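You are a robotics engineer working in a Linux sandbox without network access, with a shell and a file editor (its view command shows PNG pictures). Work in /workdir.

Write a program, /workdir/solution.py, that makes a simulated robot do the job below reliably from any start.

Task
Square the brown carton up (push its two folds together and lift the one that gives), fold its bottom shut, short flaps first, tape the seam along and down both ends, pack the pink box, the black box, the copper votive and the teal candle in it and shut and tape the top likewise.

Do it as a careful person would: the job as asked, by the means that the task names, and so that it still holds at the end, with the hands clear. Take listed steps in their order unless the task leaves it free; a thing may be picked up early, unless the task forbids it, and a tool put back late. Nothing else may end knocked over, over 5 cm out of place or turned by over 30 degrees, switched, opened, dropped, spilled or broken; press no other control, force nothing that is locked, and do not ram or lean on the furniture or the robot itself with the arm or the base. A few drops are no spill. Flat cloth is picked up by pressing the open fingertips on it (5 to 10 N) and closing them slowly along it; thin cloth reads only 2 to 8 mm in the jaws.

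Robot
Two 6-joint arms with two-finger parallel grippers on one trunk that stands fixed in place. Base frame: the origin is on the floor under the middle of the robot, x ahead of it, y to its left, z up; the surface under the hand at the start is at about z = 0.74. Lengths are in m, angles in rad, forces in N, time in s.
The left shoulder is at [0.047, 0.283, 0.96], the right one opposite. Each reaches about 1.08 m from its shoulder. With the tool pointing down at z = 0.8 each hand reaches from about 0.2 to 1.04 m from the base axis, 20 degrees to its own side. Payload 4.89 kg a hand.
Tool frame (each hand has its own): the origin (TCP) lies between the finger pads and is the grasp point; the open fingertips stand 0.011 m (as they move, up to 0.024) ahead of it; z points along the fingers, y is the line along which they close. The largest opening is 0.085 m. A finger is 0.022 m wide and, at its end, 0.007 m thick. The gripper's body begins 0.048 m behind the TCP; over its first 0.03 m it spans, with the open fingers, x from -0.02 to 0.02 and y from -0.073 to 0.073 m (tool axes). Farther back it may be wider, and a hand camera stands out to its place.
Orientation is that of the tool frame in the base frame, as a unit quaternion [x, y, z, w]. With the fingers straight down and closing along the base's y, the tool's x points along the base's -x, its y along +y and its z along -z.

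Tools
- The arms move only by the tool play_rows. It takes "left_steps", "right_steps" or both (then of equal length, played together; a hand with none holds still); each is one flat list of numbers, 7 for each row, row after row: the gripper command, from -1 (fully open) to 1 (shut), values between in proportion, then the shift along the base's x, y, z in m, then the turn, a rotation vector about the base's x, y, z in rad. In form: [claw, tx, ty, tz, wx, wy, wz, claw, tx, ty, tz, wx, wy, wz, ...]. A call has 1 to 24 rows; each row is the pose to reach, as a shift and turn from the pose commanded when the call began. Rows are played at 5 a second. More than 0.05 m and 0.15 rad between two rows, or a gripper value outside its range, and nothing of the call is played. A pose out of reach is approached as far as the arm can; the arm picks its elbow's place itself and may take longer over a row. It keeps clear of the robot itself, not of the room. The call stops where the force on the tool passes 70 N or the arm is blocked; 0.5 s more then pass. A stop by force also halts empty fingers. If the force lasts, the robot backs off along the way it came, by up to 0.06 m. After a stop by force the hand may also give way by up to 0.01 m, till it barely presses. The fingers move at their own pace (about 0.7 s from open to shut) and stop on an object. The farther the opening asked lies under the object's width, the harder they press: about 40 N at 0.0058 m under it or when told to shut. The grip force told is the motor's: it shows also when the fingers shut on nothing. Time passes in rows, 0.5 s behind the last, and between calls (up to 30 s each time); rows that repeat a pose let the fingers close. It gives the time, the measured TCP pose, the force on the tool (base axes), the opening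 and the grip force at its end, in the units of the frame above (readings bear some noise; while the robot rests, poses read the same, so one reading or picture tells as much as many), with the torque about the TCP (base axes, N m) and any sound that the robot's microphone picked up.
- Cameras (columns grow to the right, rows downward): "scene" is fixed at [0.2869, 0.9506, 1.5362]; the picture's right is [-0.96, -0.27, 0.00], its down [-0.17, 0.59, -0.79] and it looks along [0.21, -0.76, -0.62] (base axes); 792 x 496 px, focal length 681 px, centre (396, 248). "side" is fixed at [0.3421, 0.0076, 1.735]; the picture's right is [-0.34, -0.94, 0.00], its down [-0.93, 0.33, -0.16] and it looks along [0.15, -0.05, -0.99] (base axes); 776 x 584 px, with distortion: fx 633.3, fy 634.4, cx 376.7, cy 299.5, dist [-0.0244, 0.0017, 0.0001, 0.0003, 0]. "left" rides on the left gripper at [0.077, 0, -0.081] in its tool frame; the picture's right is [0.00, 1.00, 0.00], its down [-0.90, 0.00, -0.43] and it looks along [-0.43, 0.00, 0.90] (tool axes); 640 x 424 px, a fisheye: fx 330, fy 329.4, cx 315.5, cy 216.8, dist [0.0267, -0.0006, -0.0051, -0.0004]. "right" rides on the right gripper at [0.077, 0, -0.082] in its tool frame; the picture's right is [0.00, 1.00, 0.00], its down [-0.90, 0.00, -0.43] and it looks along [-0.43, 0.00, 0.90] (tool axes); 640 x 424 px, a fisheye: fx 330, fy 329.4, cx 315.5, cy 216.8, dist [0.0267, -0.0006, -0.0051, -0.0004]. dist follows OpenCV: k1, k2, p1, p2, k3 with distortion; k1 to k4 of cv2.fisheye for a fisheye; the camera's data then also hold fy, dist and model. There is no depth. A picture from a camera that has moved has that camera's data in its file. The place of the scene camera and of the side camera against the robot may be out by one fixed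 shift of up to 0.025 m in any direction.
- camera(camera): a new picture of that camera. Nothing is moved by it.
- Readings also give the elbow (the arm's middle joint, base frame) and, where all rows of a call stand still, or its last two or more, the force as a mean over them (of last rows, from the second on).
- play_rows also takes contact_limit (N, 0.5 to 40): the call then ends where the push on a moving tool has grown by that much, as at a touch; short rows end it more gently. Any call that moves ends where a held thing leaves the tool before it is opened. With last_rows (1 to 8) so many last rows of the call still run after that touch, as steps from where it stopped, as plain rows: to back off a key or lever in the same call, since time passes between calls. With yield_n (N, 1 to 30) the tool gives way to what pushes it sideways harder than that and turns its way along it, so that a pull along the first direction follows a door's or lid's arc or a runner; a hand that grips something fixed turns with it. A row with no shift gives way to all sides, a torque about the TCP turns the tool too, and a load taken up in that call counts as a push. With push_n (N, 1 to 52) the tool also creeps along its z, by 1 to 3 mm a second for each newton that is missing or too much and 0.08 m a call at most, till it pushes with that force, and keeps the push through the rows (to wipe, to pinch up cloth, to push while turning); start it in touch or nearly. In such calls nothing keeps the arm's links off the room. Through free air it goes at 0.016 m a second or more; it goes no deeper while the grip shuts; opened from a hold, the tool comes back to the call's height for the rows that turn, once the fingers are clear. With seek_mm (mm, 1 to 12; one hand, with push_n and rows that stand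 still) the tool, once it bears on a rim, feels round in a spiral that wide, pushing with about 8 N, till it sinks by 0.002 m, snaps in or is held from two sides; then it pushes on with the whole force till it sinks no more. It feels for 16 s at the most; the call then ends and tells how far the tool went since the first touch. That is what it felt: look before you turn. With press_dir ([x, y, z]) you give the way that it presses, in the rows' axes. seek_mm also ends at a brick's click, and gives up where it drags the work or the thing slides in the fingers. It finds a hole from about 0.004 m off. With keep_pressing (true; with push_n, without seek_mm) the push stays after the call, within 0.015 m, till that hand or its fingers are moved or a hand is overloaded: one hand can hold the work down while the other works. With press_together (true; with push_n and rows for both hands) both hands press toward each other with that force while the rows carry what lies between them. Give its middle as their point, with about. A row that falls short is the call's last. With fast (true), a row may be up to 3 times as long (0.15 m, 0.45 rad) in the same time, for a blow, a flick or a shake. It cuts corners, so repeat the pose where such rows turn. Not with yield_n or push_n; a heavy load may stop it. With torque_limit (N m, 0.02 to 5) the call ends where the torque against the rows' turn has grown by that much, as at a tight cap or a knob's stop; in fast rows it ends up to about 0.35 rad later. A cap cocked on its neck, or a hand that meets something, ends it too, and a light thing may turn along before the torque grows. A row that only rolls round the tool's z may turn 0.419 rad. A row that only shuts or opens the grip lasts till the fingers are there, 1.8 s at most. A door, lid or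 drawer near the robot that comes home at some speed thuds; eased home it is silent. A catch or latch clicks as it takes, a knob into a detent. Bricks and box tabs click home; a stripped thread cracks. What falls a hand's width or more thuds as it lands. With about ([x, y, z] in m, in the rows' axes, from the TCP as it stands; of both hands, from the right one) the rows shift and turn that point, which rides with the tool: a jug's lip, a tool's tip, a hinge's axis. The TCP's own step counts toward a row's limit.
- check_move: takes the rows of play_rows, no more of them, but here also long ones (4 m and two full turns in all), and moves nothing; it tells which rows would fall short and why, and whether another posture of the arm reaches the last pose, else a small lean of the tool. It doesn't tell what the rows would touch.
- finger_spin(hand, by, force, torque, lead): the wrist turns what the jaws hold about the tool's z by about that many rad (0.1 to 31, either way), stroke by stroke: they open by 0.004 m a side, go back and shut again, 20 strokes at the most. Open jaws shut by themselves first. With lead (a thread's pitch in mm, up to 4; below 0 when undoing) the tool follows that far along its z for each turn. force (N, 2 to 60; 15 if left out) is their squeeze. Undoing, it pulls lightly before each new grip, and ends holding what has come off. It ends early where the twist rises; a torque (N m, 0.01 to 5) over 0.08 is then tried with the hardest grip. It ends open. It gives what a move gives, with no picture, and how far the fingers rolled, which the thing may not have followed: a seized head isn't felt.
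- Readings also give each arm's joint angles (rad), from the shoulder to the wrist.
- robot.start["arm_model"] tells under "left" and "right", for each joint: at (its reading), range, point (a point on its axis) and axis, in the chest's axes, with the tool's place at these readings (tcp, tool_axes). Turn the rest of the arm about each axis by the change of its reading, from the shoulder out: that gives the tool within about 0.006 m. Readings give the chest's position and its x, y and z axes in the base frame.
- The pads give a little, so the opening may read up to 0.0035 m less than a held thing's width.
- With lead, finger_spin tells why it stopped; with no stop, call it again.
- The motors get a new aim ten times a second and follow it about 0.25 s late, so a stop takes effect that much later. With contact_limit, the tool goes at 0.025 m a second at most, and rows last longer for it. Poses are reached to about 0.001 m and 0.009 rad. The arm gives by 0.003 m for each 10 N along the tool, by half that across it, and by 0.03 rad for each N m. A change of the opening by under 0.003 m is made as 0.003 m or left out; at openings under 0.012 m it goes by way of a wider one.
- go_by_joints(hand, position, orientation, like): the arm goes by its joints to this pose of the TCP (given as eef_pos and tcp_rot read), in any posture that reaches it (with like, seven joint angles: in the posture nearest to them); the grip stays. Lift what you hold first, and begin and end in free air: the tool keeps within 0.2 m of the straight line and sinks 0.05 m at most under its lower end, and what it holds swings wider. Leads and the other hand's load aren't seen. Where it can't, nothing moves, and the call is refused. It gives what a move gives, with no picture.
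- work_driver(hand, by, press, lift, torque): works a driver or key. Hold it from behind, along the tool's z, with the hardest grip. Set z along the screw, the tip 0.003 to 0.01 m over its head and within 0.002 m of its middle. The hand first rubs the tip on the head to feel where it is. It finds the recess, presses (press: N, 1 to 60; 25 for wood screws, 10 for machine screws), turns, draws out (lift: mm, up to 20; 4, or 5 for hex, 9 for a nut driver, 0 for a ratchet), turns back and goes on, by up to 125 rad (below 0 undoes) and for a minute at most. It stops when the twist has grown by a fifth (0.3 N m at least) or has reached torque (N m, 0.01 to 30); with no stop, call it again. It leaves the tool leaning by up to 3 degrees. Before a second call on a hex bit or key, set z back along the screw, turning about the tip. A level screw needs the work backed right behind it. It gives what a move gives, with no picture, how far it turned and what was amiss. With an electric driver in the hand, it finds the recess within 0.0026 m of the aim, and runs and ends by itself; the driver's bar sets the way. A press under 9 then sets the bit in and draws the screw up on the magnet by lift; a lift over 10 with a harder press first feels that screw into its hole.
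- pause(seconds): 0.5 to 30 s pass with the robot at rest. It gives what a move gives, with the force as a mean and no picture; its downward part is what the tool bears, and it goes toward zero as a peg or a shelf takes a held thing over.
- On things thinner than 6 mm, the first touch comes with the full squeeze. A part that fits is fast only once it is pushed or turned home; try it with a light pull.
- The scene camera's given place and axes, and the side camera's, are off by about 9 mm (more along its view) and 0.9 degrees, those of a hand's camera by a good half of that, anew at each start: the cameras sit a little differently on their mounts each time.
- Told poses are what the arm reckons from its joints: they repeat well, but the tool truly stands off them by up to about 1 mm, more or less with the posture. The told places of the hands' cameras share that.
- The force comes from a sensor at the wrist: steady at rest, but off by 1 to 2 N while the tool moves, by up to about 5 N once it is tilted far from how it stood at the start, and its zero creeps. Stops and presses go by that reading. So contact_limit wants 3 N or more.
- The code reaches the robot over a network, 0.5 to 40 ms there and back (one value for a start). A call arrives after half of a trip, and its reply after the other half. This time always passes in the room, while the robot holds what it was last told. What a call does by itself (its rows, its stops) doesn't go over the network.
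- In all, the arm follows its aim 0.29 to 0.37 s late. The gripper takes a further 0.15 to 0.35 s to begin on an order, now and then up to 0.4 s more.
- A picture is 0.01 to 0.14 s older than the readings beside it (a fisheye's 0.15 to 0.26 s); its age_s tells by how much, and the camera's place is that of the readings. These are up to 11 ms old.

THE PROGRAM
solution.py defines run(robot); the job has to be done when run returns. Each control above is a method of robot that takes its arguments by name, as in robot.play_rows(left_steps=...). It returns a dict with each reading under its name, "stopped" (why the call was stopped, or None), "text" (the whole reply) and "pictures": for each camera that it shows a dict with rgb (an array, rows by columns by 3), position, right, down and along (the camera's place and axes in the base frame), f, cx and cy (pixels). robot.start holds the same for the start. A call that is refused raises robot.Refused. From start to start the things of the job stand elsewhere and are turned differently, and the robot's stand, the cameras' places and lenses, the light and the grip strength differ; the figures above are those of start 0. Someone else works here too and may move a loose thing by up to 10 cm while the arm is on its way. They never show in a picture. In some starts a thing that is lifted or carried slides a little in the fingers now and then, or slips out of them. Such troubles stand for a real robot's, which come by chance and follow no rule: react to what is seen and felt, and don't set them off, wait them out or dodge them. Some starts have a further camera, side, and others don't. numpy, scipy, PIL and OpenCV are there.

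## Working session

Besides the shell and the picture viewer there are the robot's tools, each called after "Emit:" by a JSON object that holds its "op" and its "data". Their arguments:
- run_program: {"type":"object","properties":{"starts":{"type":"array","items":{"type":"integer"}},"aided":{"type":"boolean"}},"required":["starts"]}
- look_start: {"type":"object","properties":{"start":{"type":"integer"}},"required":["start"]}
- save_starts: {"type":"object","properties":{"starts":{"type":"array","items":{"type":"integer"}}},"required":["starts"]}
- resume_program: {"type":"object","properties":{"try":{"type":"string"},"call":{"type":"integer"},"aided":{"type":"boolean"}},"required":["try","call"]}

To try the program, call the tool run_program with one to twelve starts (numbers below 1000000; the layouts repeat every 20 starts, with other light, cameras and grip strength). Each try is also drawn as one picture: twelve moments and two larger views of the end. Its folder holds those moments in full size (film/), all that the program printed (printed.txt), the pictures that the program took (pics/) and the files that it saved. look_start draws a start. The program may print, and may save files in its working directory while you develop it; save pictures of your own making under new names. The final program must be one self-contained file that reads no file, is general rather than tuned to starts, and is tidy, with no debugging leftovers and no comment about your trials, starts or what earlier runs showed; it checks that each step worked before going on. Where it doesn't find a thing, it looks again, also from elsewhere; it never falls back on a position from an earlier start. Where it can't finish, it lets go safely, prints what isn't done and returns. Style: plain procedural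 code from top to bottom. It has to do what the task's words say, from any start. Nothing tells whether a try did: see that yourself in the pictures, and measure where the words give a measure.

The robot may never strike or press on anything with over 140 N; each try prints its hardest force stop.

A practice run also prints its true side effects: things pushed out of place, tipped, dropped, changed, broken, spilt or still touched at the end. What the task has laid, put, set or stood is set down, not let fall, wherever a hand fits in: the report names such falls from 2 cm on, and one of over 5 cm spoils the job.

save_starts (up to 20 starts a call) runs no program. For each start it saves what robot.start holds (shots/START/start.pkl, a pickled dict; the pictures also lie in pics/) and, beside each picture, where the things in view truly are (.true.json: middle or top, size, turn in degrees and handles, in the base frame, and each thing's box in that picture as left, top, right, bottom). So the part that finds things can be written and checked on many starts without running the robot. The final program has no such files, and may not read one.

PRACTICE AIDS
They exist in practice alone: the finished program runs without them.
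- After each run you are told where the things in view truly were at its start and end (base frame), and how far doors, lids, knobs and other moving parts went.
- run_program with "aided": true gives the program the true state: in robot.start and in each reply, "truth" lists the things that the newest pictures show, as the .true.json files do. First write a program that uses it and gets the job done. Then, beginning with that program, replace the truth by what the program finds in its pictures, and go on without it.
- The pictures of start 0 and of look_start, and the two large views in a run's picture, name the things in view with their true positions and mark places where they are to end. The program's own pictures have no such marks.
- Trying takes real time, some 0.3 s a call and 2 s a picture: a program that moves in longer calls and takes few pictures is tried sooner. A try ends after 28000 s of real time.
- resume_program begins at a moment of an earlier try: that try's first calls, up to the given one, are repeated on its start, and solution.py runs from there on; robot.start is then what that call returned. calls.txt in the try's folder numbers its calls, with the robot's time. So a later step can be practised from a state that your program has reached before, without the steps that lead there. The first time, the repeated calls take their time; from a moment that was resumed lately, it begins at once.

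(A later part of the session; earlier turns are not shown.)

```bash
cd /workdir && ls && wc -l src/*.py && cat mk
```

```text
__pycache__
a_cm.py
a_cm2.py
a_cm3.py
a_cm4.py
a_cm5.py
b_c.py
b_f.py
cam.py
dev.py
e1.py
e2.py
e3.py
e_a.py
e_cm.py
e_cm2.py
e_d.py
e_fw.py
e_g.py
e_n.py
e_p.py
e_q.py
e_rep.py
e_s.py
e_t.py
e_tip.py
e_w.py
e_w2.py
e_walls.py
e_x.py
e_y.py
e_z.py
ed.py
ed1.py
ed2.py
ev
final_075.py
flaps.py
fmt.py
gf.py
gun.py
kin.py
last.py
lay.py
leaf.py
lg
lib.py
mk
mont.py
mv.py
mv2.py
o_r.py
off.py
par
pics
plan_pic.py
pp2.py
pp3.py
pv.py
rect.py
rect2.py
rect3.py
rect4.py
rect5.py
rect6.py
rg.py
runs
sheet.py
shots
sl.py
solution.py
src
src_061
src_066
src_070
src_071
src_074
src_075
start0
sub.py
summ.py
t1.py
t10.py
t11.py
t2.py
t3.py
t3b.py
t3c.py
t4.py
t5.py
t6.py
t7.py
t8.py
t9.py
t_a.py
t_aa.py
t_ab.py
t_ac.py
t_ad.py
t_ae.py
t_af.py
t_ag.py
t_ah.py
t_ai.py
t_aj.py
t_ak.py
t_al.py
t_am.py
t_b.py
t_c.py
t_c2.py
t_d.py
t_f.py
t_g.py
t_h.py
t_ly.py
t_ly2.py
t_m.py
t_n.py
t_n2.py
t_push.py
t_r.py
t_r2.py
t_s.py
t_s2.py
t_tip.py
t_turn.py
t_u.py
t_v.py
t_w.py
t_x.py
t_y.py
t_z.py
tg
tl
tp
v
w1.py
w2.py
   196 src/p0_base.py
   203 src/p1_arm.py
   110 src/p2_see.py
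   275 src/p3_fit.py
   188 src/p4_moves.py
   275 src/p5_find.py
   321 src/p6_plan.py
   641 src/p7_job.py
    40 src/p9_run.py
    79 src/x_dev.py
  2328 total
#!/usr/bin/env python3
"""mk LAST [RUNDIR FIRST] | mk final"""
import sys,pickle,glob,subprocess,base64,zlib,re
a=sys.argv[1:]
s=''.join(open(f).read() for f in sorted(glob.glob('/workdir/src/p[0-9]*.py')))
if a[0]=='final':
    s=re.sub(r'\n *trace\(.*','',s).rstrip()+'\n'
else:
    state,first=None,0
    if len(a)>1:
        d=glob.glob('/workdir/runs/%s*'%a[1])[0]; first=int(a[2]); Wd=pickle.load(open(d+'/state.pkl','rb'))[first]
        c=[l.split() for l in open(d+'/calls.txt')]; c=[x for x in c if float(x[1])<=Wd['reply']['time']+.051 and x[3]!='camera'][-1]
        print('resume',d.split('/')[-1],'call',c); state=base64.b64encode(zlib.compress(pickle.dumps(Wd)))
    s+='\nSTATE, FIRST, LAST, SPY = %r, %d, %d, [%s]\n'%(state,first,int(a[0])+1,__import__('os').environ.get('SPY',''))+open('/workdir/src/x_dev.py').read()+(open('/workdir/'+__import__('os').environ['EXP']).read() if 'EXP' in __import__('os').environ else '')
open('/workdir/solution.py','w').write(s); compile(s,'solution.py','exec'); subprocess.run('date')
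```

```bash
cd /workdir && cat src/p5_find.py
```

```text
# ---------------------------------------------------------------- finding the things

# For each hand's camera: where it is, the spot of the table that it looks at, and the side of its picture's foot.
SURVEY = [(((0.38, 0.35, 1.3), (0.62, 0.35), 0), ((0.32, -0.18, 1.3), (0.55, -0.15), 0)),
          (((0.55, 0.24, 1.26), (0.6, -0.1), -75), ((0.5, -0.25, 1.36), (0.6, -0.42), -70)),
          (((0.55, 0.42, 1.28), (0.65, 0.55), 70), ((0.55, -0.14, 1.26), (0.6, 0.18), 75)),
          (((0.56, 0.25, 1.23), (0.56, 0.2), 0), ((0.54, -0.14, 1.23), (0.54, -0.12), 0))]

# name: tone, shape, the faces to search by, step, yaws, inset, and the least score and share of outline that will do
SOUGHT = {
    'flat': ('card', flat_shape, [rectangle(-0.131, 0.131, -0.183, 0.183, 0.008)], 0.02, range(-88, 89, 8), 0.015, 0.45, 0.6),
    'table': ('grey', table_shape, table_shape(), 0.02, range(-60, 31, 5), 0.02, 0.15, 0.25),
    'leaflet': ('paper', leaflet_shape, leaflet_shape(), 0.02, range(-66, 37, 6), 0.012, 0.1, 0.5),
    'gun': ('red', gun_shape, gun_shape()[:2], 0.012, range(-180, 180, 10), 0.009, 0.35, 0.55),
}


def table_places(step, near=None):
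    """Places to search: all over the table, or round a pose."""
    places = grid(0.6, 0.1, 0.6, 0.7, step) if near is None else grid(*near[:2, 3], 0.13, 0.13, step)
    if 'table' not in W['things']:
        return places
    local = apply(inv(W['things']['table']), places)
    return places[(local[:, :2] > 0).all(1) & (local[:, :2] < (0.62, 1.1)).all(1)]


def find(name, views, near=None, handled=True):
    """The pose of a thing in these views, sought everywhere or round near; None if it is not to be seen.

    Once things have been handled, they are also sought on their sides."""
    if name in GOODS:
        return find_good(name, views, near, *(find_lying(name, views, near) if handled and not GOODS[name][1] else ()))
    kind, shape, faces, step, yaws, inset, least_score, least_share = SOUGHT[name]
    places = table_places(step, near)
    if name == 'table':
        places = grid(0.32, -0.25, 0.28, 0.26, step)
        views = cover(views, [apply(W['things']['flat'], rectangle(-0.15, 0.15, -0.2, 0.2, 0.005))])
    guess, score = search(faces, kind, views, places, yaws, inset)
    values, share = fit(shape, kind, views, guess)
    trace(name, values, score, share)
    if score > least_score and share > least_share:
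        return flat_pose(*values)
    return find_standing_gun(views, near) if handled and name == 'gun' else None


def good_places(name, views, near):
    """Where to seek a good, and the views without the things whose colours are like a good's."""
    places = table_places(0.01, near)
    places = places[norm(places - W['base']['right'], axis=1) < 0.97]
    views = cover(views, [apply(W['things'][other], face) for other, shape in (('leaflet', leaflet_shape), ('gun', gun_bulk))
                          for face in shape()])
    spots = np.c_[places + 0.005 * Z, np.full(len(places), 0.01)][:, None]
    return places[ball_gap(spots, [W['blocks'][other] for other in ('carton', 'gun', 'leaflet')]) > 0], views


def find_good(name, views, near, merit=0, best=None):
    """A good is sought by its colour, and then fitted by its edges; the two together must do better than merit."""
    kind, length, _, _ = GOODS[name]
    faces = good_shape(name)
    places, views = good_places(name, views, near)
    for _ in range(3):
        guess, score = search(faces[:1], kind, views, places, range(0, 180, 15) if length else [0], 0.009)
        yaws = guess[2] + np.arange(-24, 25, 6) if length else [0]
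        start, _ = search(faces[:1], 'any', views, grid(*guess[:2], 0.024, 0.024, 0.004), yaws, 0.003)
        values, share = fit(lambda: faces, 'any', views, start, reaches=(3, 3))
        trace(name, values, score, share)
        if share > 0.65 and score > 0.12 and share + score > merit:
            best, merit = flat_pose(values[0], values[1], values[2] if length else 0), share + score
        if merit > 1.2 or score < 0.12:
            break
        places = places[norm(places[:, :2] - guess[:2], axis=1) > 0.03]
    return best


def find_lying(name, views, near):
    """The merit and the pose of a round good on its side. The votive's top and the candle's foot are of another colour."""
    kind, _, width, height = GOODS[name]
    faces = [apply(on_side(name), face) for face in prism(disc(0, 0, width / 2, height), height)]
    places, views = good_places(name, views, near)
    guess, score = search([disc(0, 0, width / 2, width / 2)], kind, views, places, [0], 0.009)
    if score < 0.25:
        return 0, None
    starts = [search(faces, 'any', views, grid(*guess[:2], 0.04, 0.04, 0.004), yaw + vec(-5, 0, 5), 0.003,
                     flat_pose(*guess[:2], yaw)) for yaw in range(0, 180, 15)]
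    values, share = max((fit(lambda: faces, 'any', views, start, reaches=(5, 3, 3))
                         for start, _ in sorted(starts, key=lambda found: -found[1])[:4]), key=lambda found: found[1])
    ends = apply(flat_pose(*values), [[(end * (height / 2 - x), 0, width) for x in np.linspace(0.004, 0.014, 6)] for end in (1, -1)])
    ahead, behind = np.nansum([sample(tone(view, kind), project(view, ends)) for view in views], (0, 2))
    values[2] += 180 * ((ahead < behind) != (kind == 'copper'))
    trace(name, 'lying', values, score, share, ahead, behind)
    return (share + score, flat_pose(*values) @ on_side(name)) if share > 0.74 else (0, None)


def find_standing_gun(views, near):
    def shape(pitch):
        return [apply(on_rim(pitch), face) for face in gun_shape()]

    guess, score = search([shape(23)[i] for i in (0, 2)], 'red', views, table_places(0.012, near), range(-180, 180, 10), 0.009)
    values, share = fit(shape, 'red', views, (*guess, 23), [8])
    trace('standing gun', values, score, share)
    return flat_pose(*values[:3]) @ on_rim(values[3]) if score > 0.35 and share > 0.55 else None


# state: the carton's own frame in its frame on the table, its upper hinges' height, its upper flaps' bend and how sure that is
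STATES = {
    'lying': (LYING, BOTTOM_UP, 0, 3),
    'sleeve': (np.eye(4), BOTTOM_UP, 0, 8),
    'splayed sleeve': (np.eye(4), BOTTOM_UP, -22, 8),
    'bottom shut': (np.eye(4), BOTTOM_UP, 90, 0.5),
    'bottom sprung': (np.eye(4), BOTTOM_UP, 45, 2),
    'on end': (TUMBLES[1], BOTTOM_UP, 90, 0.5),
    'open': (np.eye(4), UPRIGHT, 0, 8),
    'splayed': (np.eye(4), UPRIGHT, -22, 8),
    'top shut': (np.eye(4), UPRIGHT, 90, 0.5),
    'top sprung': (np.eye(4), UPRIGHT, 45, 2),
}


def carton_faces(state, shear, *bends):
    return [apply(STATES[state][0], face) for face in carton_shape(STATES[state][1], shear, *bends)]


def find_carton(views, state, shear):
    """The score and the share of the carton's outline that is seen if it is in this state, and its x, y, yaw, shear and bends."""
    near = W['things']['carton']
    usual, trust = [shear] + [STATES[state][2]] * 4, [5] + [STATES[state][3]] * 4
    guess, score = search(carton_faces(state, *usual), 'card', views, grid(*near[:2, 3], 0.144, 0.144, 0.012),
                          heading(near) + np.arange(-48, 49, 6), 0.01, near)
    values, share = fit(lambda *own: carton_faces(state, *own), 'card', views, (*guess, *usual), trust, (14, 10, 6, 3, 3))
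    trace(state, values, score, share)
    return score, share, values, state


def place_carton(state, T, *own):
    own = own or [0] + [STATES[state][2]] * 4
    W['things']['carton'], W['shear'], W['bends'] = T, own[0], vec(own[1:])
    W['blocks']['carton'] = hull(T, np.concatenate(carton_faces(state, *own)))


def vantage(hand, target, distance, swing=0, other=None):
    """A pose with room from which the hand's camera looks down at the target, from its own side if it can.

    The other hand is at the poses other meanwhile, if they are given."""
    wanted = SIDE[hand] * (125 + swing)
    options = sorted(itertools.product(range(0, 360, 15), (50, 60, 70, 80), (1, 1.2)),
                     key=lambda o: abs(wrap(o[0] - wanted)) + 1.5 * abs(o[1] - 58) + 100 * o[2])
    poses = vec([viewpoint(hand, target + scale * distance * vec(cos(around) * cos(high), sin(around) * cos(high), sin(high)),
                           target, -vec(cos(around), sin(around), 0)) for around, high, scale in options])
    q = {hand: solve_joints(hand, poses)[:, None]}
    if other is not None:
        second = HANDS[hand == 'left']
        q[second] = solve_joints(second, np.reshape(other, (1, -1, 4, 4)))
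    free = room(q, obstacles(), dict.fromkeys(HANDS, WIDE), W['load'], only=hand).min(1)
    if free.max() < 0:
        raise Stuck('no place to look from')
    return poses[np.argmax(free >= min(0.04, free.max()))]


def inspect(target, distance, swing, hands):
    """Two pictures of a spot: one from each hand, or from two places of one hand."""
    views = []
    for aside in (0, -55)[:3 - len(hands)]:
        poses = {hand: W['aim'][hand] for hand in HANDS if hand not in hands}
        for hand in hands:
            poses[hand] = vantage(hand, target, distance, swing + aside, poses.get(HANDS[hand == 'left']))
        travel(**{hand: poses[hand] for hand in hands})
        views += [look(hand) for hand in hands]
    return views


def see_carton(*states, hands=HANDS):
    """Look at the carton, from elsewhere if need be; note where it is and return which of these states it is in.

    The first state is the one expected, which wins a near tie."""
    middle = apply(W['things']['carton'], 0.1 * Z)
    for distance, swing, least in ((0.42, 0, 0.6), (0.5, 35, 0.55), (0.55, -30, 0.48)):
        views = inspect(middle, distance, swing, hands)
        fits = [find_carton(views, state, shear) for state in states for shear in ((5, 22, 40) if state == 'lying' else (0,))]
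        _, share, values, state = max(fits, key=lambda found: found[0] + found[1] + 0.08 * (found[3] == states[0]))
        if share > least:
            place_carton(state, flat_pose(*values[:3]), *values[3:])
            return state
    return None


def hands_for(name):
    return ['right'] if name in GOODS else ['left'] if name == 'gun' else HANDS


def find_again(name, *spots):
    """Look for a thing that may have moved: round these spots or its last place, then from farther off and everywhere."""
    def seek(spot, distance, swing, close):
        return find(name, inspect(vec(*spot[:2, 3], TABLE), distance, swing, hands_for(name)), spot if close else None)

    for distance, swing, close in ((0.34, 0, True), (0.4, 60, True), (0.45, 30, False), (0.55, -30, False)):
        for spot in (*spots, W['things'][name]):
            found = seek(spot, distance, swing, close)
            if found is not None and not close:
                found = seek(found, 0.36, swing, True)
            if found is not None:
                return place_thing(name, found)
    raise Stuck('the %s is not to be found' % ('carton' if name == 'flat' else name))


def same_place(a, b, slack=1):
    return norm(a[:3, 3] - b[:3, 3]) < 0.01 * slack and abs(wrap(heading(a) - heading(b), 180)) < 8 * slack


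def still_there(name):
    """Take a last look at a thing, and at the goods round it, from where the hands hover; in doubt look from elsewhere.

    Notes where they are, and returns whether none of them has moved. Round the opened carton only the goods are looked at."""
    last, hovering = dict(W['things']), {hand: W['aim'][hand] for hand in hands_for(name)}
    views = [look(hand) for hand in hovering]
    doubted = []
    if name != 'carton':
        found = find(name, views, last[name])
        if found is not None and same_place(found, last[name]):
            place_thing(name, found)
        else:
            doubted.append(name)
    for other in GOODS:
        if other != name and other in W['blocks'] and 'right' in hovering:
            found = find_good(other, views, last[other], 1.4)
            if found is not None and not same_place(found, last[other], 2):
                doubted.append(other)
    trace('doubted', doubted)
    for other in doubted:
        find_again(other)
    unmoved = all(same_place(W['things'][other], last[other]) for other in doubted)
    if doubted and unmoved:
        travel(**hovering)
    return unmoved


def see_handle():
    """How far the gun has slid forward in the fingers, and the pixels of the hand's camera that its red handle fills."""
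    view = look('left')
    red, green, blue = np.moveaxis(cv2.blur(view['raw'].astype(np.float32), (5, 5)) + 3, -1, 0)
    handle = (red > 1.6 * green) & (red * blue > 1.5 * green ** 2) & (np.abs(np.arange(red.shape[1]) - view['centre'][0]) < 220)

    def match(at):
        gun = W['at']['left'] @ inv(gun_grip(at[1])) @ shift(at[0], 0, 0)
        return ((2 * handle - 1) * silhouette(view, [apply(gun, face) for face in gun_shape()[1:]])).sum()

    return max(itertools.product(np.arange(0, 0.08, 0.004), range(13, GUN_SAG + 1, 4)), key=match)[0], handle


def survey():
    """Look over the table with both hands' cameras, again from elsewhere if need be, and find everything.

    The goods' glossy tops may mirror the lamp into the left hand's pictures; the right hand's alone are then tried too."""
    must(move(*[up(max(0, 1.13 - W['aim'][hand][2, 3])) @ W['aim'][hand] for hand in HANDS]), 'raising the hands')
    W['blocks']['unknown'] = block(shift(0.9, 0, 0), (1.3, 2, 1.05))
    views = []
    for aside in (0, 0.06, -0.05):
        for pair in SURVEY:
            travel(*[viewpoint(hand, vec(eye) + aside * X, (*spot, TABLE), vec(cos(foot), sin(foot), 0))
                     for hand, (eye, spot, foot) in zip(HANDS, pair)])
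            views += [look(hand) for hand in HANDS]
        calibrate(views)
        W['things'] = {}
        for name in (*SOUGHT, *GOODS):
            found = find(name, views, handled=False)
            if found is None and aside and name in GOODS:
                found = find(name, views[1::2], handled=False)
            if found is None:
                break
            place_thing(name, found)
        else:
            del W['blocks']['unknown']
            return
    raise Stuck('not found: ' + name)
```

```bash
cd /workdir && cat src/p7_job.py | head -340
```

```text
# ---------------------------------------------------------------- feeling the way

NOTHING = np.zeros((0, 4))


def both(frame, path):
    """The left and the right hand's poses along a path of pairs in this frame."""
    return [[frame @ pair[i] for pair in path] for i in (0, 1)]


def nudged(hand, way):
    return shift(way) @ W['aim'][hand]


def bear(hand, way, wanted, tare, most=0.008, stiffness=2500):
    """Move a hand along way till it presses with about the wanted force. Returns how far that was."""
    gone = 0
    for _ in range(9):
        lack = wanted - (tare - force(hand)) @ way
        step = np.clip(np.clip(lack / stiffness, -0.003, 5 / stiffness), -most - gone, most - gone)
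        if -2.5 < lack < 0.8 or abs(step) < 0.0003:
            break
        must(move(**{hand: nudged(hand, step * way)}, hold=2), 'pressing')
        gone += step
    return gone


def withdraw(*hands, height=0.1):
    """Draw hands back along their fingers and up."""
    back = {hand: W['aim'][hand] @ up(-0.04) for hand in hands}
    must(move(**{hand: [T, up(height - 0.04) @ T] for hand, T in back.items()}, step=0.03), 'withdrawing')


def bring(hand, goal, name):
    """Take what a hand holds up to the goal's height and then there. Returns whether the hand still holds it."""
    try:
        rise = goal[2, 3] - W['aim'][hand][2, 3]
        if rise > 0.02 and name in GOODS:
            must(move(**{hand: nudged(hand, rise * Z)}, step=0.025), 'lifting the ' + name)
        if gripping(hand):
            travel(**{'left': AWAY, hand: goal}, but=[name])
    except Stuck:
        if gripping(hand):
            raise
    return gripping(hand)


# ---------------------------------------------------------------- the goods

def short_of(hand, T):
    return norm(W['at'][hand][:3, 3] - T[:3, 3])


def pick_up(name, odd=False):
    """Lift a good with the right hand. Returns False if the hand has no room for that."""
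    _, length, width, _ = GOODS[name]
    blocked = []
    for _ in range(8):
        frame, hold, free = choose_grasp(name, odd, blocked=blocked)
        trace('grasp', name, frame, hold[:3, 3], free)
        if free < 0.002 or len(blocked) > 2:
            return False
        before = W['things'][name]
        travel(left=AWAY, right=up(0.09) @ frame @ hold, right_gap=width + 0.014)
        if not still_there(name):
            continue
        now = W['things'][name]
        frame = shift(now[:3, 3] - before[:3, 3]) @ turn(Z, wrap(heading(now) - heading(before), 180), before[:3, 3]) @ frame
        hand = frame @ hold
        move(right=up(0.055) @ hand, hold=1)
        if move(right=hand, contact_limit=7) and short_of('right', hand) > 0.004:
            blocked.append(hand)
        else:
            grip(right=width - 0.003)
            if grip_force('right') < (4.5 if length else 10):
                grip(right=width - 0.006)
            if gripping('right'):
                lower = good_shape(name)[0] * (1, 1, 0.2)
                W['load']['right'] = carried(inv(hold), np.c_[lower, np.full(len(lower), 0.012)])
                W['held'] = name, frame, hold
                if not move(right=up(0.12) @ hand, step=0.02, hold=1) and gripping('right'):
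                    return True
                del W['load']['right']
        grip(right=width + 0.014)
        must(move(right=up(0.12) @ hand), 'leaving the ' + name)
    raise Stuck('the %s could not be picked up' % name)


def put_down(target=None, height=0.1):
    """Take the held good to that height over the target (or over where it stood) and set it down.

    Returns 'down', 'lost', or 'blocked' if it is still held."""
    name, home, hold = W['held']
    hand = (home if target is None else target) @ hold
    if bring('right', up(height) @ hand, name):
        move(right=up(-0.008) @ hand, contact_limit=5)
        trace('set down', W['at']['right'][2, 3] - hand[2, 3])
        if gripping('right') and short_of('right', hand) > 0.02:
            must(move(right=up(height) @ hand, step=0.02), 'lifting the ' + name)
            return 'blocked'
    there = gripping('right') or short_of('right', hand) < 0.02
    del W['load']['right']
    grip(right=GOODS[name][2] + 0.008)
    back = W['aim']['right'] @ up(-0.04)
    must(move(right=[back, up(max(0, hand[2, 3] + height - back[2, 3])) @ back], step=0.025, hold=2), 'leaving the ' + name)
    return 'down' if there else 'lost'


def nearest_good(name):
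    others = [other for other in GOODS if other != name and other in W['blocks']]
    if not others:
        raise Stuck('no room to grip the ' + name)
    return min(others, key=lambda other: norm(W['things'][other][:3, 3] - W['things'][name][:3, 3]))


def set_aside(name, spot=None):
    """Move a good out of the way, to this spot or to any. Returns False if there is no room for that."""
    for _ in range(4):
        spot = choose_parking(name) if spot is None else spot
        trace('parking', name, spot)
        if spot is None or not pick_up(name, True):
            return False
        if tipped(W['things'][name]):
            spot = choose_parking(name)
        result = 'blocked' if spot is None else put_down(spot)
        if result == 'down':
            place_thing(name, spot)
            return True
        if result == 'blocked':
            put_down()
        find_again(name, W['lost'])
        look_over_goods()
        spot = None
    raise Stuck('the %s could not be put aside' % name)


def clear_station(upending):
    for _ in range(3):
        if all(set_aside(name, spot) for name, spot in plan_clearing(upending)[0]):
            return


def look_over_goods():
    for name in GOODS:
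        if name in W['blocks']:
            find_again(name)


# ---------------------------------------------------------------- squaring the carton up

def make_room():
    """Choose where to work, and move the goods that are in the way there. Returns where to square the carton up."""
    for _ in range(4):
        place, moves = plan_work()
        trace('station', W['station'], W['spread'], 'place', place, [name for name, _ in moves])
        stuck = next((name for name, spot in moves if not set_aside(name, spot)), None)
        if stuck is None:
            return place
        if not set_aside(nearest_good(stuck)):
            break
    raise Stuck('the goods could not be moved out of the way')


def slide_flat(place):
    """Press on the flat carton with both hands and slide it there."""
    travel(*[W['things']['flat'] @ T for T in slide_pair(0.07)], left_gap=0, right_gap=0)
    if not still_there('flat'):
        return False
    flat = W['things']['flat']
    must(move(*both(flat, [slide_pair(0.03)]), hold=2), 'coming down on the carton')
    tares = {hand: force(hand) for hand in HANDS}
    must(move(*both(flat, [slide_pair(0.009)]), step=0.008, hold=2), 'pressing on the carton')
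    for hand in HANDS:
        bear(hand, -Z, 7, tares[hand], 0.005)
    pressing = [inv(flat) @ W['aim'][hand] for hand in HANDS]
    must(move(*[[blend(flat, place, share) @ T for share in np.linspace(0.2, 1, 5)] for T in pressing], step=0.008, hold=1),
         'sliding the carton')
    place_thing('flat', place)
    must(move(*both(place, [slide_pair(0.07)]), step=0.02), 'leaving the carton')
    return True


def bend_walls(flat):
    """Raise the flat carton's upper fold, and press its walls over as far as they go, so that they spring back to square.

    Returns False if the folds were missed."""
    def arc(angles, squeezes):
        return both(flat, [squaring_pair(*at) for at in zip(angles, squeezes)])

    across = flat[:3, 1]
    must(move(*arc([2], [-0.005]), step=0.02, hold=2), 'going to the folds')
    tare = force('left')
    must(move(*arc([2], [0.0088]), step=0.003, hold=1), 'pushing the folds together')
    must(move(*arc([5, 8, 11, 14], [0.0088] * 4), step=0.015, hold=2), 'lifting the fold')
    if (force('left') - tare) @ across < 10:
        return False
    angles = np.arange(18, 101, 4.1)
    stop = move(*arc(angles, np.interp(angles, (14, 30, 45), (0.0088, 0.0007, 0))), step=0.015, hold=1)
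    if stop and W['at']['right'][2, 3] < TABLE + 0.15:
        return False
    away = nudged('left', 0.04 * across)
    must(move(left=[away, shift(0.08 * across + 0.15 * Z) @ away]), 'leaving the fold')
    pressing = [flat @ T for T in pressing_path()]
    must(move(right=pressing, step=0.012, hold=19), 'bending the walls over')
    must(move(right=[pressing[2], up(0.005) @ pressing[1], up(0.025) @ pressing[0]], step=0.02), 'letting the walls spring back')
    return True


def square_up():
    """Make room, bring the flat carton to its place, and open it to a sleeve that lies on a long wall."""
    place = make_room()
    for _ in range(7):
        flat = W['things']['flat']
        if norm(flat[:3, 3] - place[:3, 3]) > 0.008 or abs(heading(flat) - heading(place)) > 2.5:
            if not slide_flat(place):
                place = make_room()
                continue
        travel(*[W['things']['flat'] @ up(0.06) @ T for T in squaring_pair(2, -0.005)], left_gap=0.05, right_gap=0.05)
        if not still_there('flat'):
            place = make_room()
            continue
        flat = W['things']['flat']
        if norm(flat[:3, 3] - place[:3, 3]) > 0.008 or abs(heading(flat) - heading(place)) > 2.5:
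            continue
        bent = bend_walls(flat)
        if bent:
            place_carton('lying', flat @ SQUARED)
        must(move(**{hand: nudged(hand, 0.01 * SIDE[hand] * flat[:3, 1] + 0.07 * Z) for hand in HANDS}), 'leaving the folds')
        if bent and see_carton('lying'):
            return
        find_again('flat')
    raise Stuck('the carton did not square up')


# ---------------------------------------------------------------- turning the carton

def carry_carton(path):
    """Both hands take the carton along a path of pairs, and back if it meets something. Returns whether they got there."""
    W['load'] = dict.fromkeys(HANDS, NOTHING)
    stop = move(*zip(*path[1:-1]), step=0.022) or move(*[up(0.02) @ T for T in path[-1]], contact_limit=12)
    if not stop:
        move(*path[-1], step=0.012, hold=2)
    elif 'held thing left' not in stop:
        reached = np.argmin([norm(pair[0] - W['aim']['left']) for pair in path[:-1]])
        move(*zip(*path[reached::-1]), step=0.015)
    W['load'] = {}
    return not stop


def stand_on_end():
    """Take the sleeve by its short bottom flaps and stand it at the station, bottom up."""
    for _ in range(6):
        clear_station(True)
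        lying = W['things']['carton']
        slant = best_upending(lying, W['station'], obstacles('carton'))[2]
        frames = upend_frames(lying, up(0.001) @ W['station'])
        travel(*[frames[0] @ T for T in pinch_pair(slant, 0.085, W['shear'])], left_gap=0.046, right_gap=0.046)
        if not still_there('carton'):
            continue
        pinch = [frames[0] @ T for T in pinch_pair(slant, 0, W['shear'])]
        if not move(*pinch, contact_limit=8) or max(map(short_of, HANDS, pinch)) < 0.01:
            grip(left=0, right=0)
            grips = [inv(frames[0]) @ W['aim'][hand] for hand in HANDS]
            if min(map(opening, HANDS)) > 0.0008 and carry_carton([[frame @ T for T in grips] for frame in frames]):
                place_carton('sleeve', W['station'])
        grip(left=0.03, right=0.03)
        must(move(*[W['aim'][hand] @ up(-0.07) for hand in HANDS], step=0.025), 'leaving the flaps')
        state = see_carton('sleeve', 'lying')
        if state == 'sleeve':
            return clear_station(False)
        if state is None:
            break
        look_over_goods()
    raise Stuck('the carton could not be stood on end')


def turn_over():
    """Squeeze the carton between both hands and turn it upright, in two quarter turns."""
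    states = ('bottom shut', 'on end', 'open')
    k = 0
    for _ in range(7):
        start = W['things']['carton']
        hover, near, tight = (tumble_path(k, start, up(0.001) @ W['station'], W['spread'], gap)[0]
                              for gap in (0.03, 0.012, -0.002))
        travel(*[up(0.06) @ T for T in hover[0]], left_gap=0.06, right_gap=0.06)
        if not still_there('carton'):
            clear_station(False)
            continue
        must(move(*near[0], step=0.02, hold=2), 'going to the walls')
        must(move(*tight[0], step=0.005, hold=2), 'squeezing the walls')
        if carry_carton(tight):
            place_carton(states[k + 1], W['station'])
        across = unit(W['aim']['left'][:3, 3] - W['aim']['right'][:3, 3])
        must(move(*[[nudged(hand, SIDE[hand] * out * across + height * Z)
                     for out, height in ((0.01, 0), (0.03, 0), (0.05, 0.08))] for hand in HANDS],
                  step=0.02), 'leaving the walls')
        state = see_carton(states[k + 1], states[k])
        if state is None:
            break
        if state == states[k]:
            look_over_goods()
            clear_station(False)
        k = states.index(state)
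        if k == 2:
            return
    raise Stuck('the carton could not be turned over')


# ---------------------------------------------------------------- shutting and taping

def splay_flaps(hinge):
    """Bend the upper flaps outward, so that they are clear of each other and a hand has room between them."""
    frame, state = W['things']['carton'], 'splayed sleeve' if hinge == BOTTOM_UP else 'splayed'
    for out in (X, Y):
        path = splay_path(hinge, out)
        travel(*[frame @ T for T in path[0]], left_gap=0, right_gap=0)
        must(move(*both(frame, path[1:2]), step=0.02), 'going between the flaps')
        must(move(*both(frame, path[2:]), step=0.01, hold=2), 'bending the flaps out')
        must(move(*both(frame, [up(height) @ path[4] for height in (0.03, 0.05)]), step=0.015), 'leaving the flaps')
    place_carton(state, frame)
    if not see_carton(state):
        raise Stuck('the open carton is not to be found')


def fold_flaps(hinge):
    """Fold the short flaps, then the long ones; the right hand ends holding all of them down."""
    for _ in range(3):
        frame, splay = W['things']['carton'], max(0, -W['bends'].min())
        short = short_flaps_path(hinge, splay)
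        travel(*[frame @ T for T in short[0]], left_gap=0, right_gap=0)
        must(move(*both(frame, short[1:2]), step=0.025), 'going to the short flaps')
        if not move(*both(frame, short[2:5]), step=0.01, contact_limit=20):
            break
        must(move(*both(frame, short[1::-1]), step=0.02), 'leaving the short flaps')
        splay_flaps(hinge)
    else:
        raise Stuck('the short flaps are jammed')
    left, right = left_flap_path(hinge, splay), right_flap_path(hinge, splay)
    straddle = [frame @ T for T in straddle_path(hinge)]
    must(move(*both(frame, short[5:]), step=0.01, hold=2), 'folding the short flaps')
```

```bash
cd /workdir && cat src/p7_job.py | tail -n +341; cat src/p9_run.py
```

```text
    must(move(right=[frame @ short[i][1] for i in (-3, -5)], step=0.02), 'leaving the near flap')
    W['grip']['right'] = WIDE
    must(move(right=[up(0.02) @ W['aim']['right'], up(0.02) @ straddle[0], straddle[0]], step=0.02, hold=2),
         'opening over the near flap')
    must(move(right=straddle[1:], step=0.01, hold=2), 'holding the short flaps')
    must(move(left=nudged('left', 0.04 * frame[:3, 0] + 0.07 * Z)), 'leaving the far flap')
    travel(left=frame @ left[0])
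    must(move(left=frame @ left[1], step=0.025, hold=2), 'going to the left flap')
    tare = force('left')
    must(move(left=[frame @ T for T in left[2:] + [up(-0.006) @ left[-1]]], step=0.01, hold=2), 'folding the left flap')
    must(move(right=nudged('right', 0.11 * Z), step=0.03, hold=2), 'leaving the short flaps')
    bear('left', -Z, 20, tare)
    travel(right=frame @ right[0], right_gap=0.06)
    must(move(right=frame @ right[1], step=0.025, hold=2), 'going to the right flap')
    W['tare'] = force('right')
    must(move(right=[frame @ T for T in right[2:] + [up(-0.006) @ right[-1]]], step=0.01, hold=2), 'folding the right flap')
    must(move(left=nudged('left', 0.05 * frame[:3, 1] + 0.08 * Z), step=0.03, hold=2), 'leaving the left flap')
    state = 'bottom shut' if hinge == BOTTOM_UP else 'top shut'
    place_carton(state, frame)
    if not see_carton(state, hands=['left']):
        raise Stuck('the flaps are not shut')


def holds_gun():
    return gripping('left') and 0.015 < opening('left') < 0.035


def drag_gun():
    """Press on the gun where it lies too near something to be gripped, and draw it away."""
    hand, way = choose_drag()
    trace('drag', hand, way)
    travel(left=up(0.06) @ hand, left_gap=0)
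    must(move(left=up(0.015) @ hand, hold=2), 'going to the tape gun')
    tare = force('left')
    move(left=up(-0.008) @ hand, contact_limit=6)
    bear('left', -Z, 12, tare)
    move(left=nudged('left', way), step=0.008, hold=1)
    must(move(left=nudged('left', 0.06 * Z)), 'leaving the tape gun')
    place_thing('gun', shift(way) @ W['things']['gun'])
    find_again('gun')


def lay_gun_flat():
    """Take the gun that has landed on its rim by the roll, tilt it half over at a free spot, and let it down on a finger."""
    gun = W['things']['gun']
    hold, (over, down, away), spot = choose_laying(gun)
    hands = vec([roll_grip(gun, tilt) for tilt in (0, 10, -10, 20, -20, 30, -30)])
    free = least_room(hands, [leg([np.eye(4), up(-0.1)], gaps=(0.07, 0))], obstacles('gun'))
    trace('laying', spot, free)
    hand = hands[free.clip(max=0.002).argmax()]
    travel(left=hand @ up(-0.13), left_gap=0.07)
    if not still_there('gun'):
        return
    hand = W['things']['gun'] @ inv(gun) @ hand
    move(left=hand @ up(-0.06), hold=1)
    if not move(left=hand, contact_limit=10) or short_of('left', hand) < 0.012:
        grip(left=0)
        W['load']['left'] = carried(inv(hold), GUN_BALLS)
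        if not move(left=up(0.1) @ hand @ up(-0.1), step=0.02, hold=1) and bring('left', over, 'gun'):
            move(left=up(0.03) @ down, step=0.02, hold=2)
            move(left=up(-0.01) @ down, contact_limit=5)
            grip(left=0.075)
            move(left=away, step=0.006, hold=2)
            place_thing('gun', spot)
        del W['load']['left']
    grip(left=0.075)
    withdraw('left', height=0.14)
    find_again('gun', W['lost'])


def fetch_gun():
    """Lift the gun. Its handle rises first in a loose grip, so that the head hangs lower than it is to be for taping."""
    for _ in range(8):
        if tipped(W['things']['gun']):
            lay_gun_flat()
            continue
        slant = gun_slant(W['things']['gun'])
        trace('gun slant', slant, gun_room(W['things']['gun'][None], slant))
        if gun_room(W['things']['gun'][None], slant)[0] <= 0:
            drag_gun()
            continue
        travel(left=up(0.05) @ W['things']['gun'] @ gun_grip(slant) @ up(-0.06), left_gap=0.06)
        if not still_there('gun'):
            continue
        hand = W['things']['gun'] @ gun_grip(slant)
        move(left=hand @ up(-0.045), hold=1)
        if not move(left=hand, contact_limit=7):
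            grip(left=0.0195)
            W['load']['left'] = gun_load(GUN_LEAN, GUN_SAG)
            if holds_gun():
                move(left=up(0.2 * sin(GUN_LEAN + 5 - slant)) @ hand, step=0.01, hold=2)
                grip(left=0)
            if holds_gun() and not move(left=up(0.17) @ hand, step=0.02, hold=1) and holds_gun():
                del W['blocks']['gun']
                return
            del W['load']['left']
        grip(left=0.06)
        withdraw('left')
    raise Stuck('the tape gun could not be picked up')


def return_gun():
    """Lay the gun down where it was taken from; if it has slipped, find it and see to that."""
    home = W['things']['gun']
    for _ in range(3):
        hand = home @ gun_grip(gun_slant(home))
        W['load']['left'] = gun_load(GUN_LEAN, GUN_SAG)
        if holds_gun() and bring('left', up(0.17) @ hand, 'gun'):
            slide = see_handle()[0]
            trace('slide', slide)
            nearer = home @ shift(-max(slide - 0.016, 0), 0, 0)
            hand = nearer @ gun_grip(gun_slant(nearer))
            move(left=[up(0.17) @ hand, up(0.025) @ hand], step=0.015, hold=2)
        laid = holds_gun()
        if laid:
            move(left=up(-0.002) @ hand, contact_limit=8)
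        del W['load']['left']
        grip(left=0.06)
        withdraw('left')
        if laid:
            return place_thing('gun', home)
        find_again('gun', W['lost'] @ inv(gun_grip(GUN_LEAN)))
        if same_place(W['things']['gun'], home, 3):
            return
        fetch_gun()
    raise Stuck('the tape gun could not be put back')


def ready_gun(hinge):
    """Push the gun's head against the left wall, which turns it in the fingers to a known lean, and take it to the near end.

    Returns whether it got there without sliding or turning again."""
    frame = W['things']['carton']
    approach = [frame @ T for T in gun_approach(hinge)]
    for _ in range(4):
        W['load']['left'] = gun_load(GUN_LEAN, GUN_SAG)
        travel(left=frame @ truing_pose(hinge, 0.07))
        must(move(left=frame @ truing_pose(hinge, 0), step=0.01, hold=2), 'truing the tape gun')
        must(move(left=approach[0], step=0.025, hold=2), 'leaving the wall')
        W['load']['left'] = gun_load(GUN_LEAN)
        slide, before = see_handle()
        if slide > 0.022:
            break
        must(move(left=approach[1:], step=0.02, hold=2), 'going to the near end')
        after = see_handle()[1]
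        trace('handle', slide, (before & after).sum() / (before | after).sum())
        if (before & after).sum() > 0.8 * (before | after).sum():
            return True
    return False


def hold_beside_seam(hinge):
    """The right hand gives the seam free and holds the carton down beside it."""
    frame = W['things']['carton']
    W['grip']['right'] = 0.066
    lifted = nudged('right', 0.04 * Z)
    must(move(right=[lifted, shift(-0.11 * frame[:3, 1]) @ lifted]), 'leaving the seam')
    W['grip']['right'] = 0
    must(move(right=up(0.03) @ frame @ side_hold(hinge), hold=2), 'going to the side')
    note(W['reply'], ['right'])
    W['tare'] = force('right')
    must(move(right=up(-0.003) @ frame @ side_hold(hinge), step=0.008, hold=2), 'holding the carton')


def lay_tape(hinge):
    """Roll the tape up the near end, along the seam and down the far end, and cut it.

    Returns whether the roller met no edge, and the tape was heard to run on each of the three and to part only at the end."""
    frame = W['things']['carton']
    ahead = frame[:3, 0]

    def roll(*points, step=0.006):
        must(move(left=[frame @ taping_pose(hinge, *point) for point in points], step=step, hold=2), 'taping')

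    def ran(rips):
        whole = heard('rip') >= rips and not heard('snap') and holds_gun()
        trace('tape heard', heard('rip'), heard('snap'), whole)
        W['heard'] = []
        return whole

    def press_on_wall(x, heights, pitch, way):
        roll((x, heights[0], pitch), step=0.012)
        tare = force('left')
        x += way * bear('left', way * ahead, 2.6, tare, 0.024, 800)
        twists = [2, 3.2, 4.5, 6, 8, 11]
        for z, wanted in zip(heights[1:], (6, 4.5)):
            roll((x, z, pitch, way * twists[0]))
            while twists[1:] and way * (tare - force('left')) @ ahead < wanted:
                del twists[0]
                roll((x, z, pitch, way * twists[0]))
            trace('wall', x, twists[0], way * (tare - force('left')) @ ahead, heard('rip'))
        return x, way * twists[0]

    low = -0.047 if hinge == BOTTOM_UP else -0.044
    in_air = force('left')
    W['heard'] = []
    for pitch in (15, 17, 15, 18):
        near, twist = press_on_wall(-0.133, (low, low, -0.028), pitch, 1)
        if heard('rip'):
            break
        trace('tape did not catch')
        roll((-0.135, -0.028, pitch))
    else:
        return False
    W['heard'] = []
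    roll((near, 0.004, pitch, twist), (near, 0.012, 14, 1), (near + 0.003, 0.02, 10), (near + 0.011, 0.027, 4),
         (near + 0.023, 0.027, 0))
    if not ran(1) or (in_air - force('left')) @ ahead > 3.5:
        return False
    tare = force('left')
    roll((near + 0.023, 0.019, 0))
    top = 0.019 - bear('left', -Z, 8, tare, 0.016)
    beyond = near + 0.238 + top
    for x, pitch, sink in ((-0.07, -3, 0), (-0.04, -5, 0), (0.02, -5, 0), (0.06, -20, 0.001), (0.075, -35, 0.0025),
                           (0.09, -50, 0.0025)):
        top -= sink
        roll((x, top, pitch), step=0.008)
        if (in_air - force('left')) @ ahead > 5:
            return False
        if x == -0.04 and W['grip']['right'] > 0:
            if not ran(1):
                return False
            hold_beside_seam(hinge)
        top -= bear('left', -Z, 8, tare, 0.004, 2500 + 28 * pitch)
    roll((beyond, top, -50))
    if not ran(3):
        return False
    far, twist = press_on_wall(beyond, top - vec(0.01, 0.02, 0.04), -50, -1)
    whole = ran(1)
    roll((far, top - 0.059, -50, twist), step=0.002)
    trace('near, top, beyond, far', near, top, beyond, far)
    snaps = heard('snap')
    for depth, pitch in ((0.059, -42), (0.056, -38), (0.051, -34), (0.045, -29)):
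        roll((far, top - depth, pitch, twist))
        if heard('snap') > snaps:
            break
    roll((far, top - depth, pitch))
    return whole and heard('snap') > 0


def clear_gun():
    """Take the gun's head off the carton, whichever face it is on."""
    frame = W['things']['carton']
    x = apply(inv(frame) @ W['aim']['left'] @ inv(gun_grip(GUN_LEAN)), ROLLER)[0]
    out = frame[:3, 0] * np.sign(x) * (abs(x) > 0.1)
    must(move(left=[nudged('left', 0.03 * out + 0.01 * Z), nudged('left', 0.045 * out + 0.085 * Z)], step=0.015),
         'leaving the tape')


def tape_seam(hinge):
    """The left hand tapes while the right one holds the flaps down; afterwards they must stay shut by themselves."""
    state = 'bottom shut' if hinge == BOTTOM_UP else 'top shut'
    for _ in range(5):
        fetch_gun()
        bear('right', -Z, 12 if W['grip']['right'] > 0 else 18, W['tare'])
        try:
            whole = ready_gun(hinge) and lay_tape(hinge)
        except Stuck:
            if holds_gun():
                raise
            whole = False
        clear_gun()
        if whole:
            withdraw('right')
        return_gun()
        if whole and see_carton(state, state.replace('shut', 'sprung')) == state:
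            return
        if whole or not see_carton(state, hands=['left']):
            break
    raise Stuck('the tape does not hold')


# ---------------------------------------------------------------- packing

def pack(name):
    """Set a good down on the carton's floor, which is felt at the right depth."""
    for _ in range(6):
        if not pick_up(name):
            if not set_aside(name) and not set_aside(nearest_good(name)):
                break
            continue
        result = put_down(W['things']['carton'] @ packed_pose(name), 0.21)
        if result == 'blocked' and see_carton('splayed', hands=['left']):
            result = put_down(W['things']['carton'] @ packed_pose(name), 0.21)
        if result == 'down':
            del W['blocks'][name]
            return
        if result == 'blocked':
            break
        find_again(name, W['lost'])
    raise Stuck('the %s could not be packed' % name)


def pack_goods():
    W['work'] = W['work at the station']
    for name in GOODS:
        pack(name)
    if not see_carton('splayed'):
        raise Stuck('the packed carton is not to be found')


# ---------------------------------------------------------------- the job

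STEPS = [('find the things', survey),
         ('square the carton up', square_up),
         ('stand it on end', stand_on_end),
         ('fold its bottom shut', lambda: fold_flaps(BOTTOM_UP)),
         ('tape its bottom', lambda: tape_seam(BOTTOM_UP)),
         ('turn it upright', turn_over),
         ('spread its top flaps', lambda: splay_flaps(UPRIGHT)),
         ('pack the goods', pack_goods),
         ('fold its top shut', lambda: fold_flaps(UPRIGHT)),
         ('tape its top', lambda: tape_seam(UPRIGHT))]


def let_go():
    """Put down what is held, as far as that can be done, and take the hands off the work."""
    chores = []
    if 'left' in W['load'] and holds_gun():
        chores += [clear_gun, return_gun]
    if 'right' in W['load'] and gripping('right'):
        chores.append(put_down)
    chores += [lambda hand=hand: move(**{hand: nudged(hand, 0.08 * Z)}, contact_limit=15) for hand in reversed(HANDS)]
    for chore in chores:
        try:
            chore()
        except Exception as why:
            print('While letting go:', why)


def run(robot):
    """Do the steps in their order; each checks its own work and raises Stuck if it cannot be made good."""
    start_up(robot)
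    for i, (_, step) in enumerate(STEPS):
        try:
            step()
        except Exception as why:
            let_go()
            print('Stopped: %s. Not done: %s.' % (why, '; '.join(what for what, _ in STEPS[i:])))
            return
    print('The carton is set up, packed and taped.')
```

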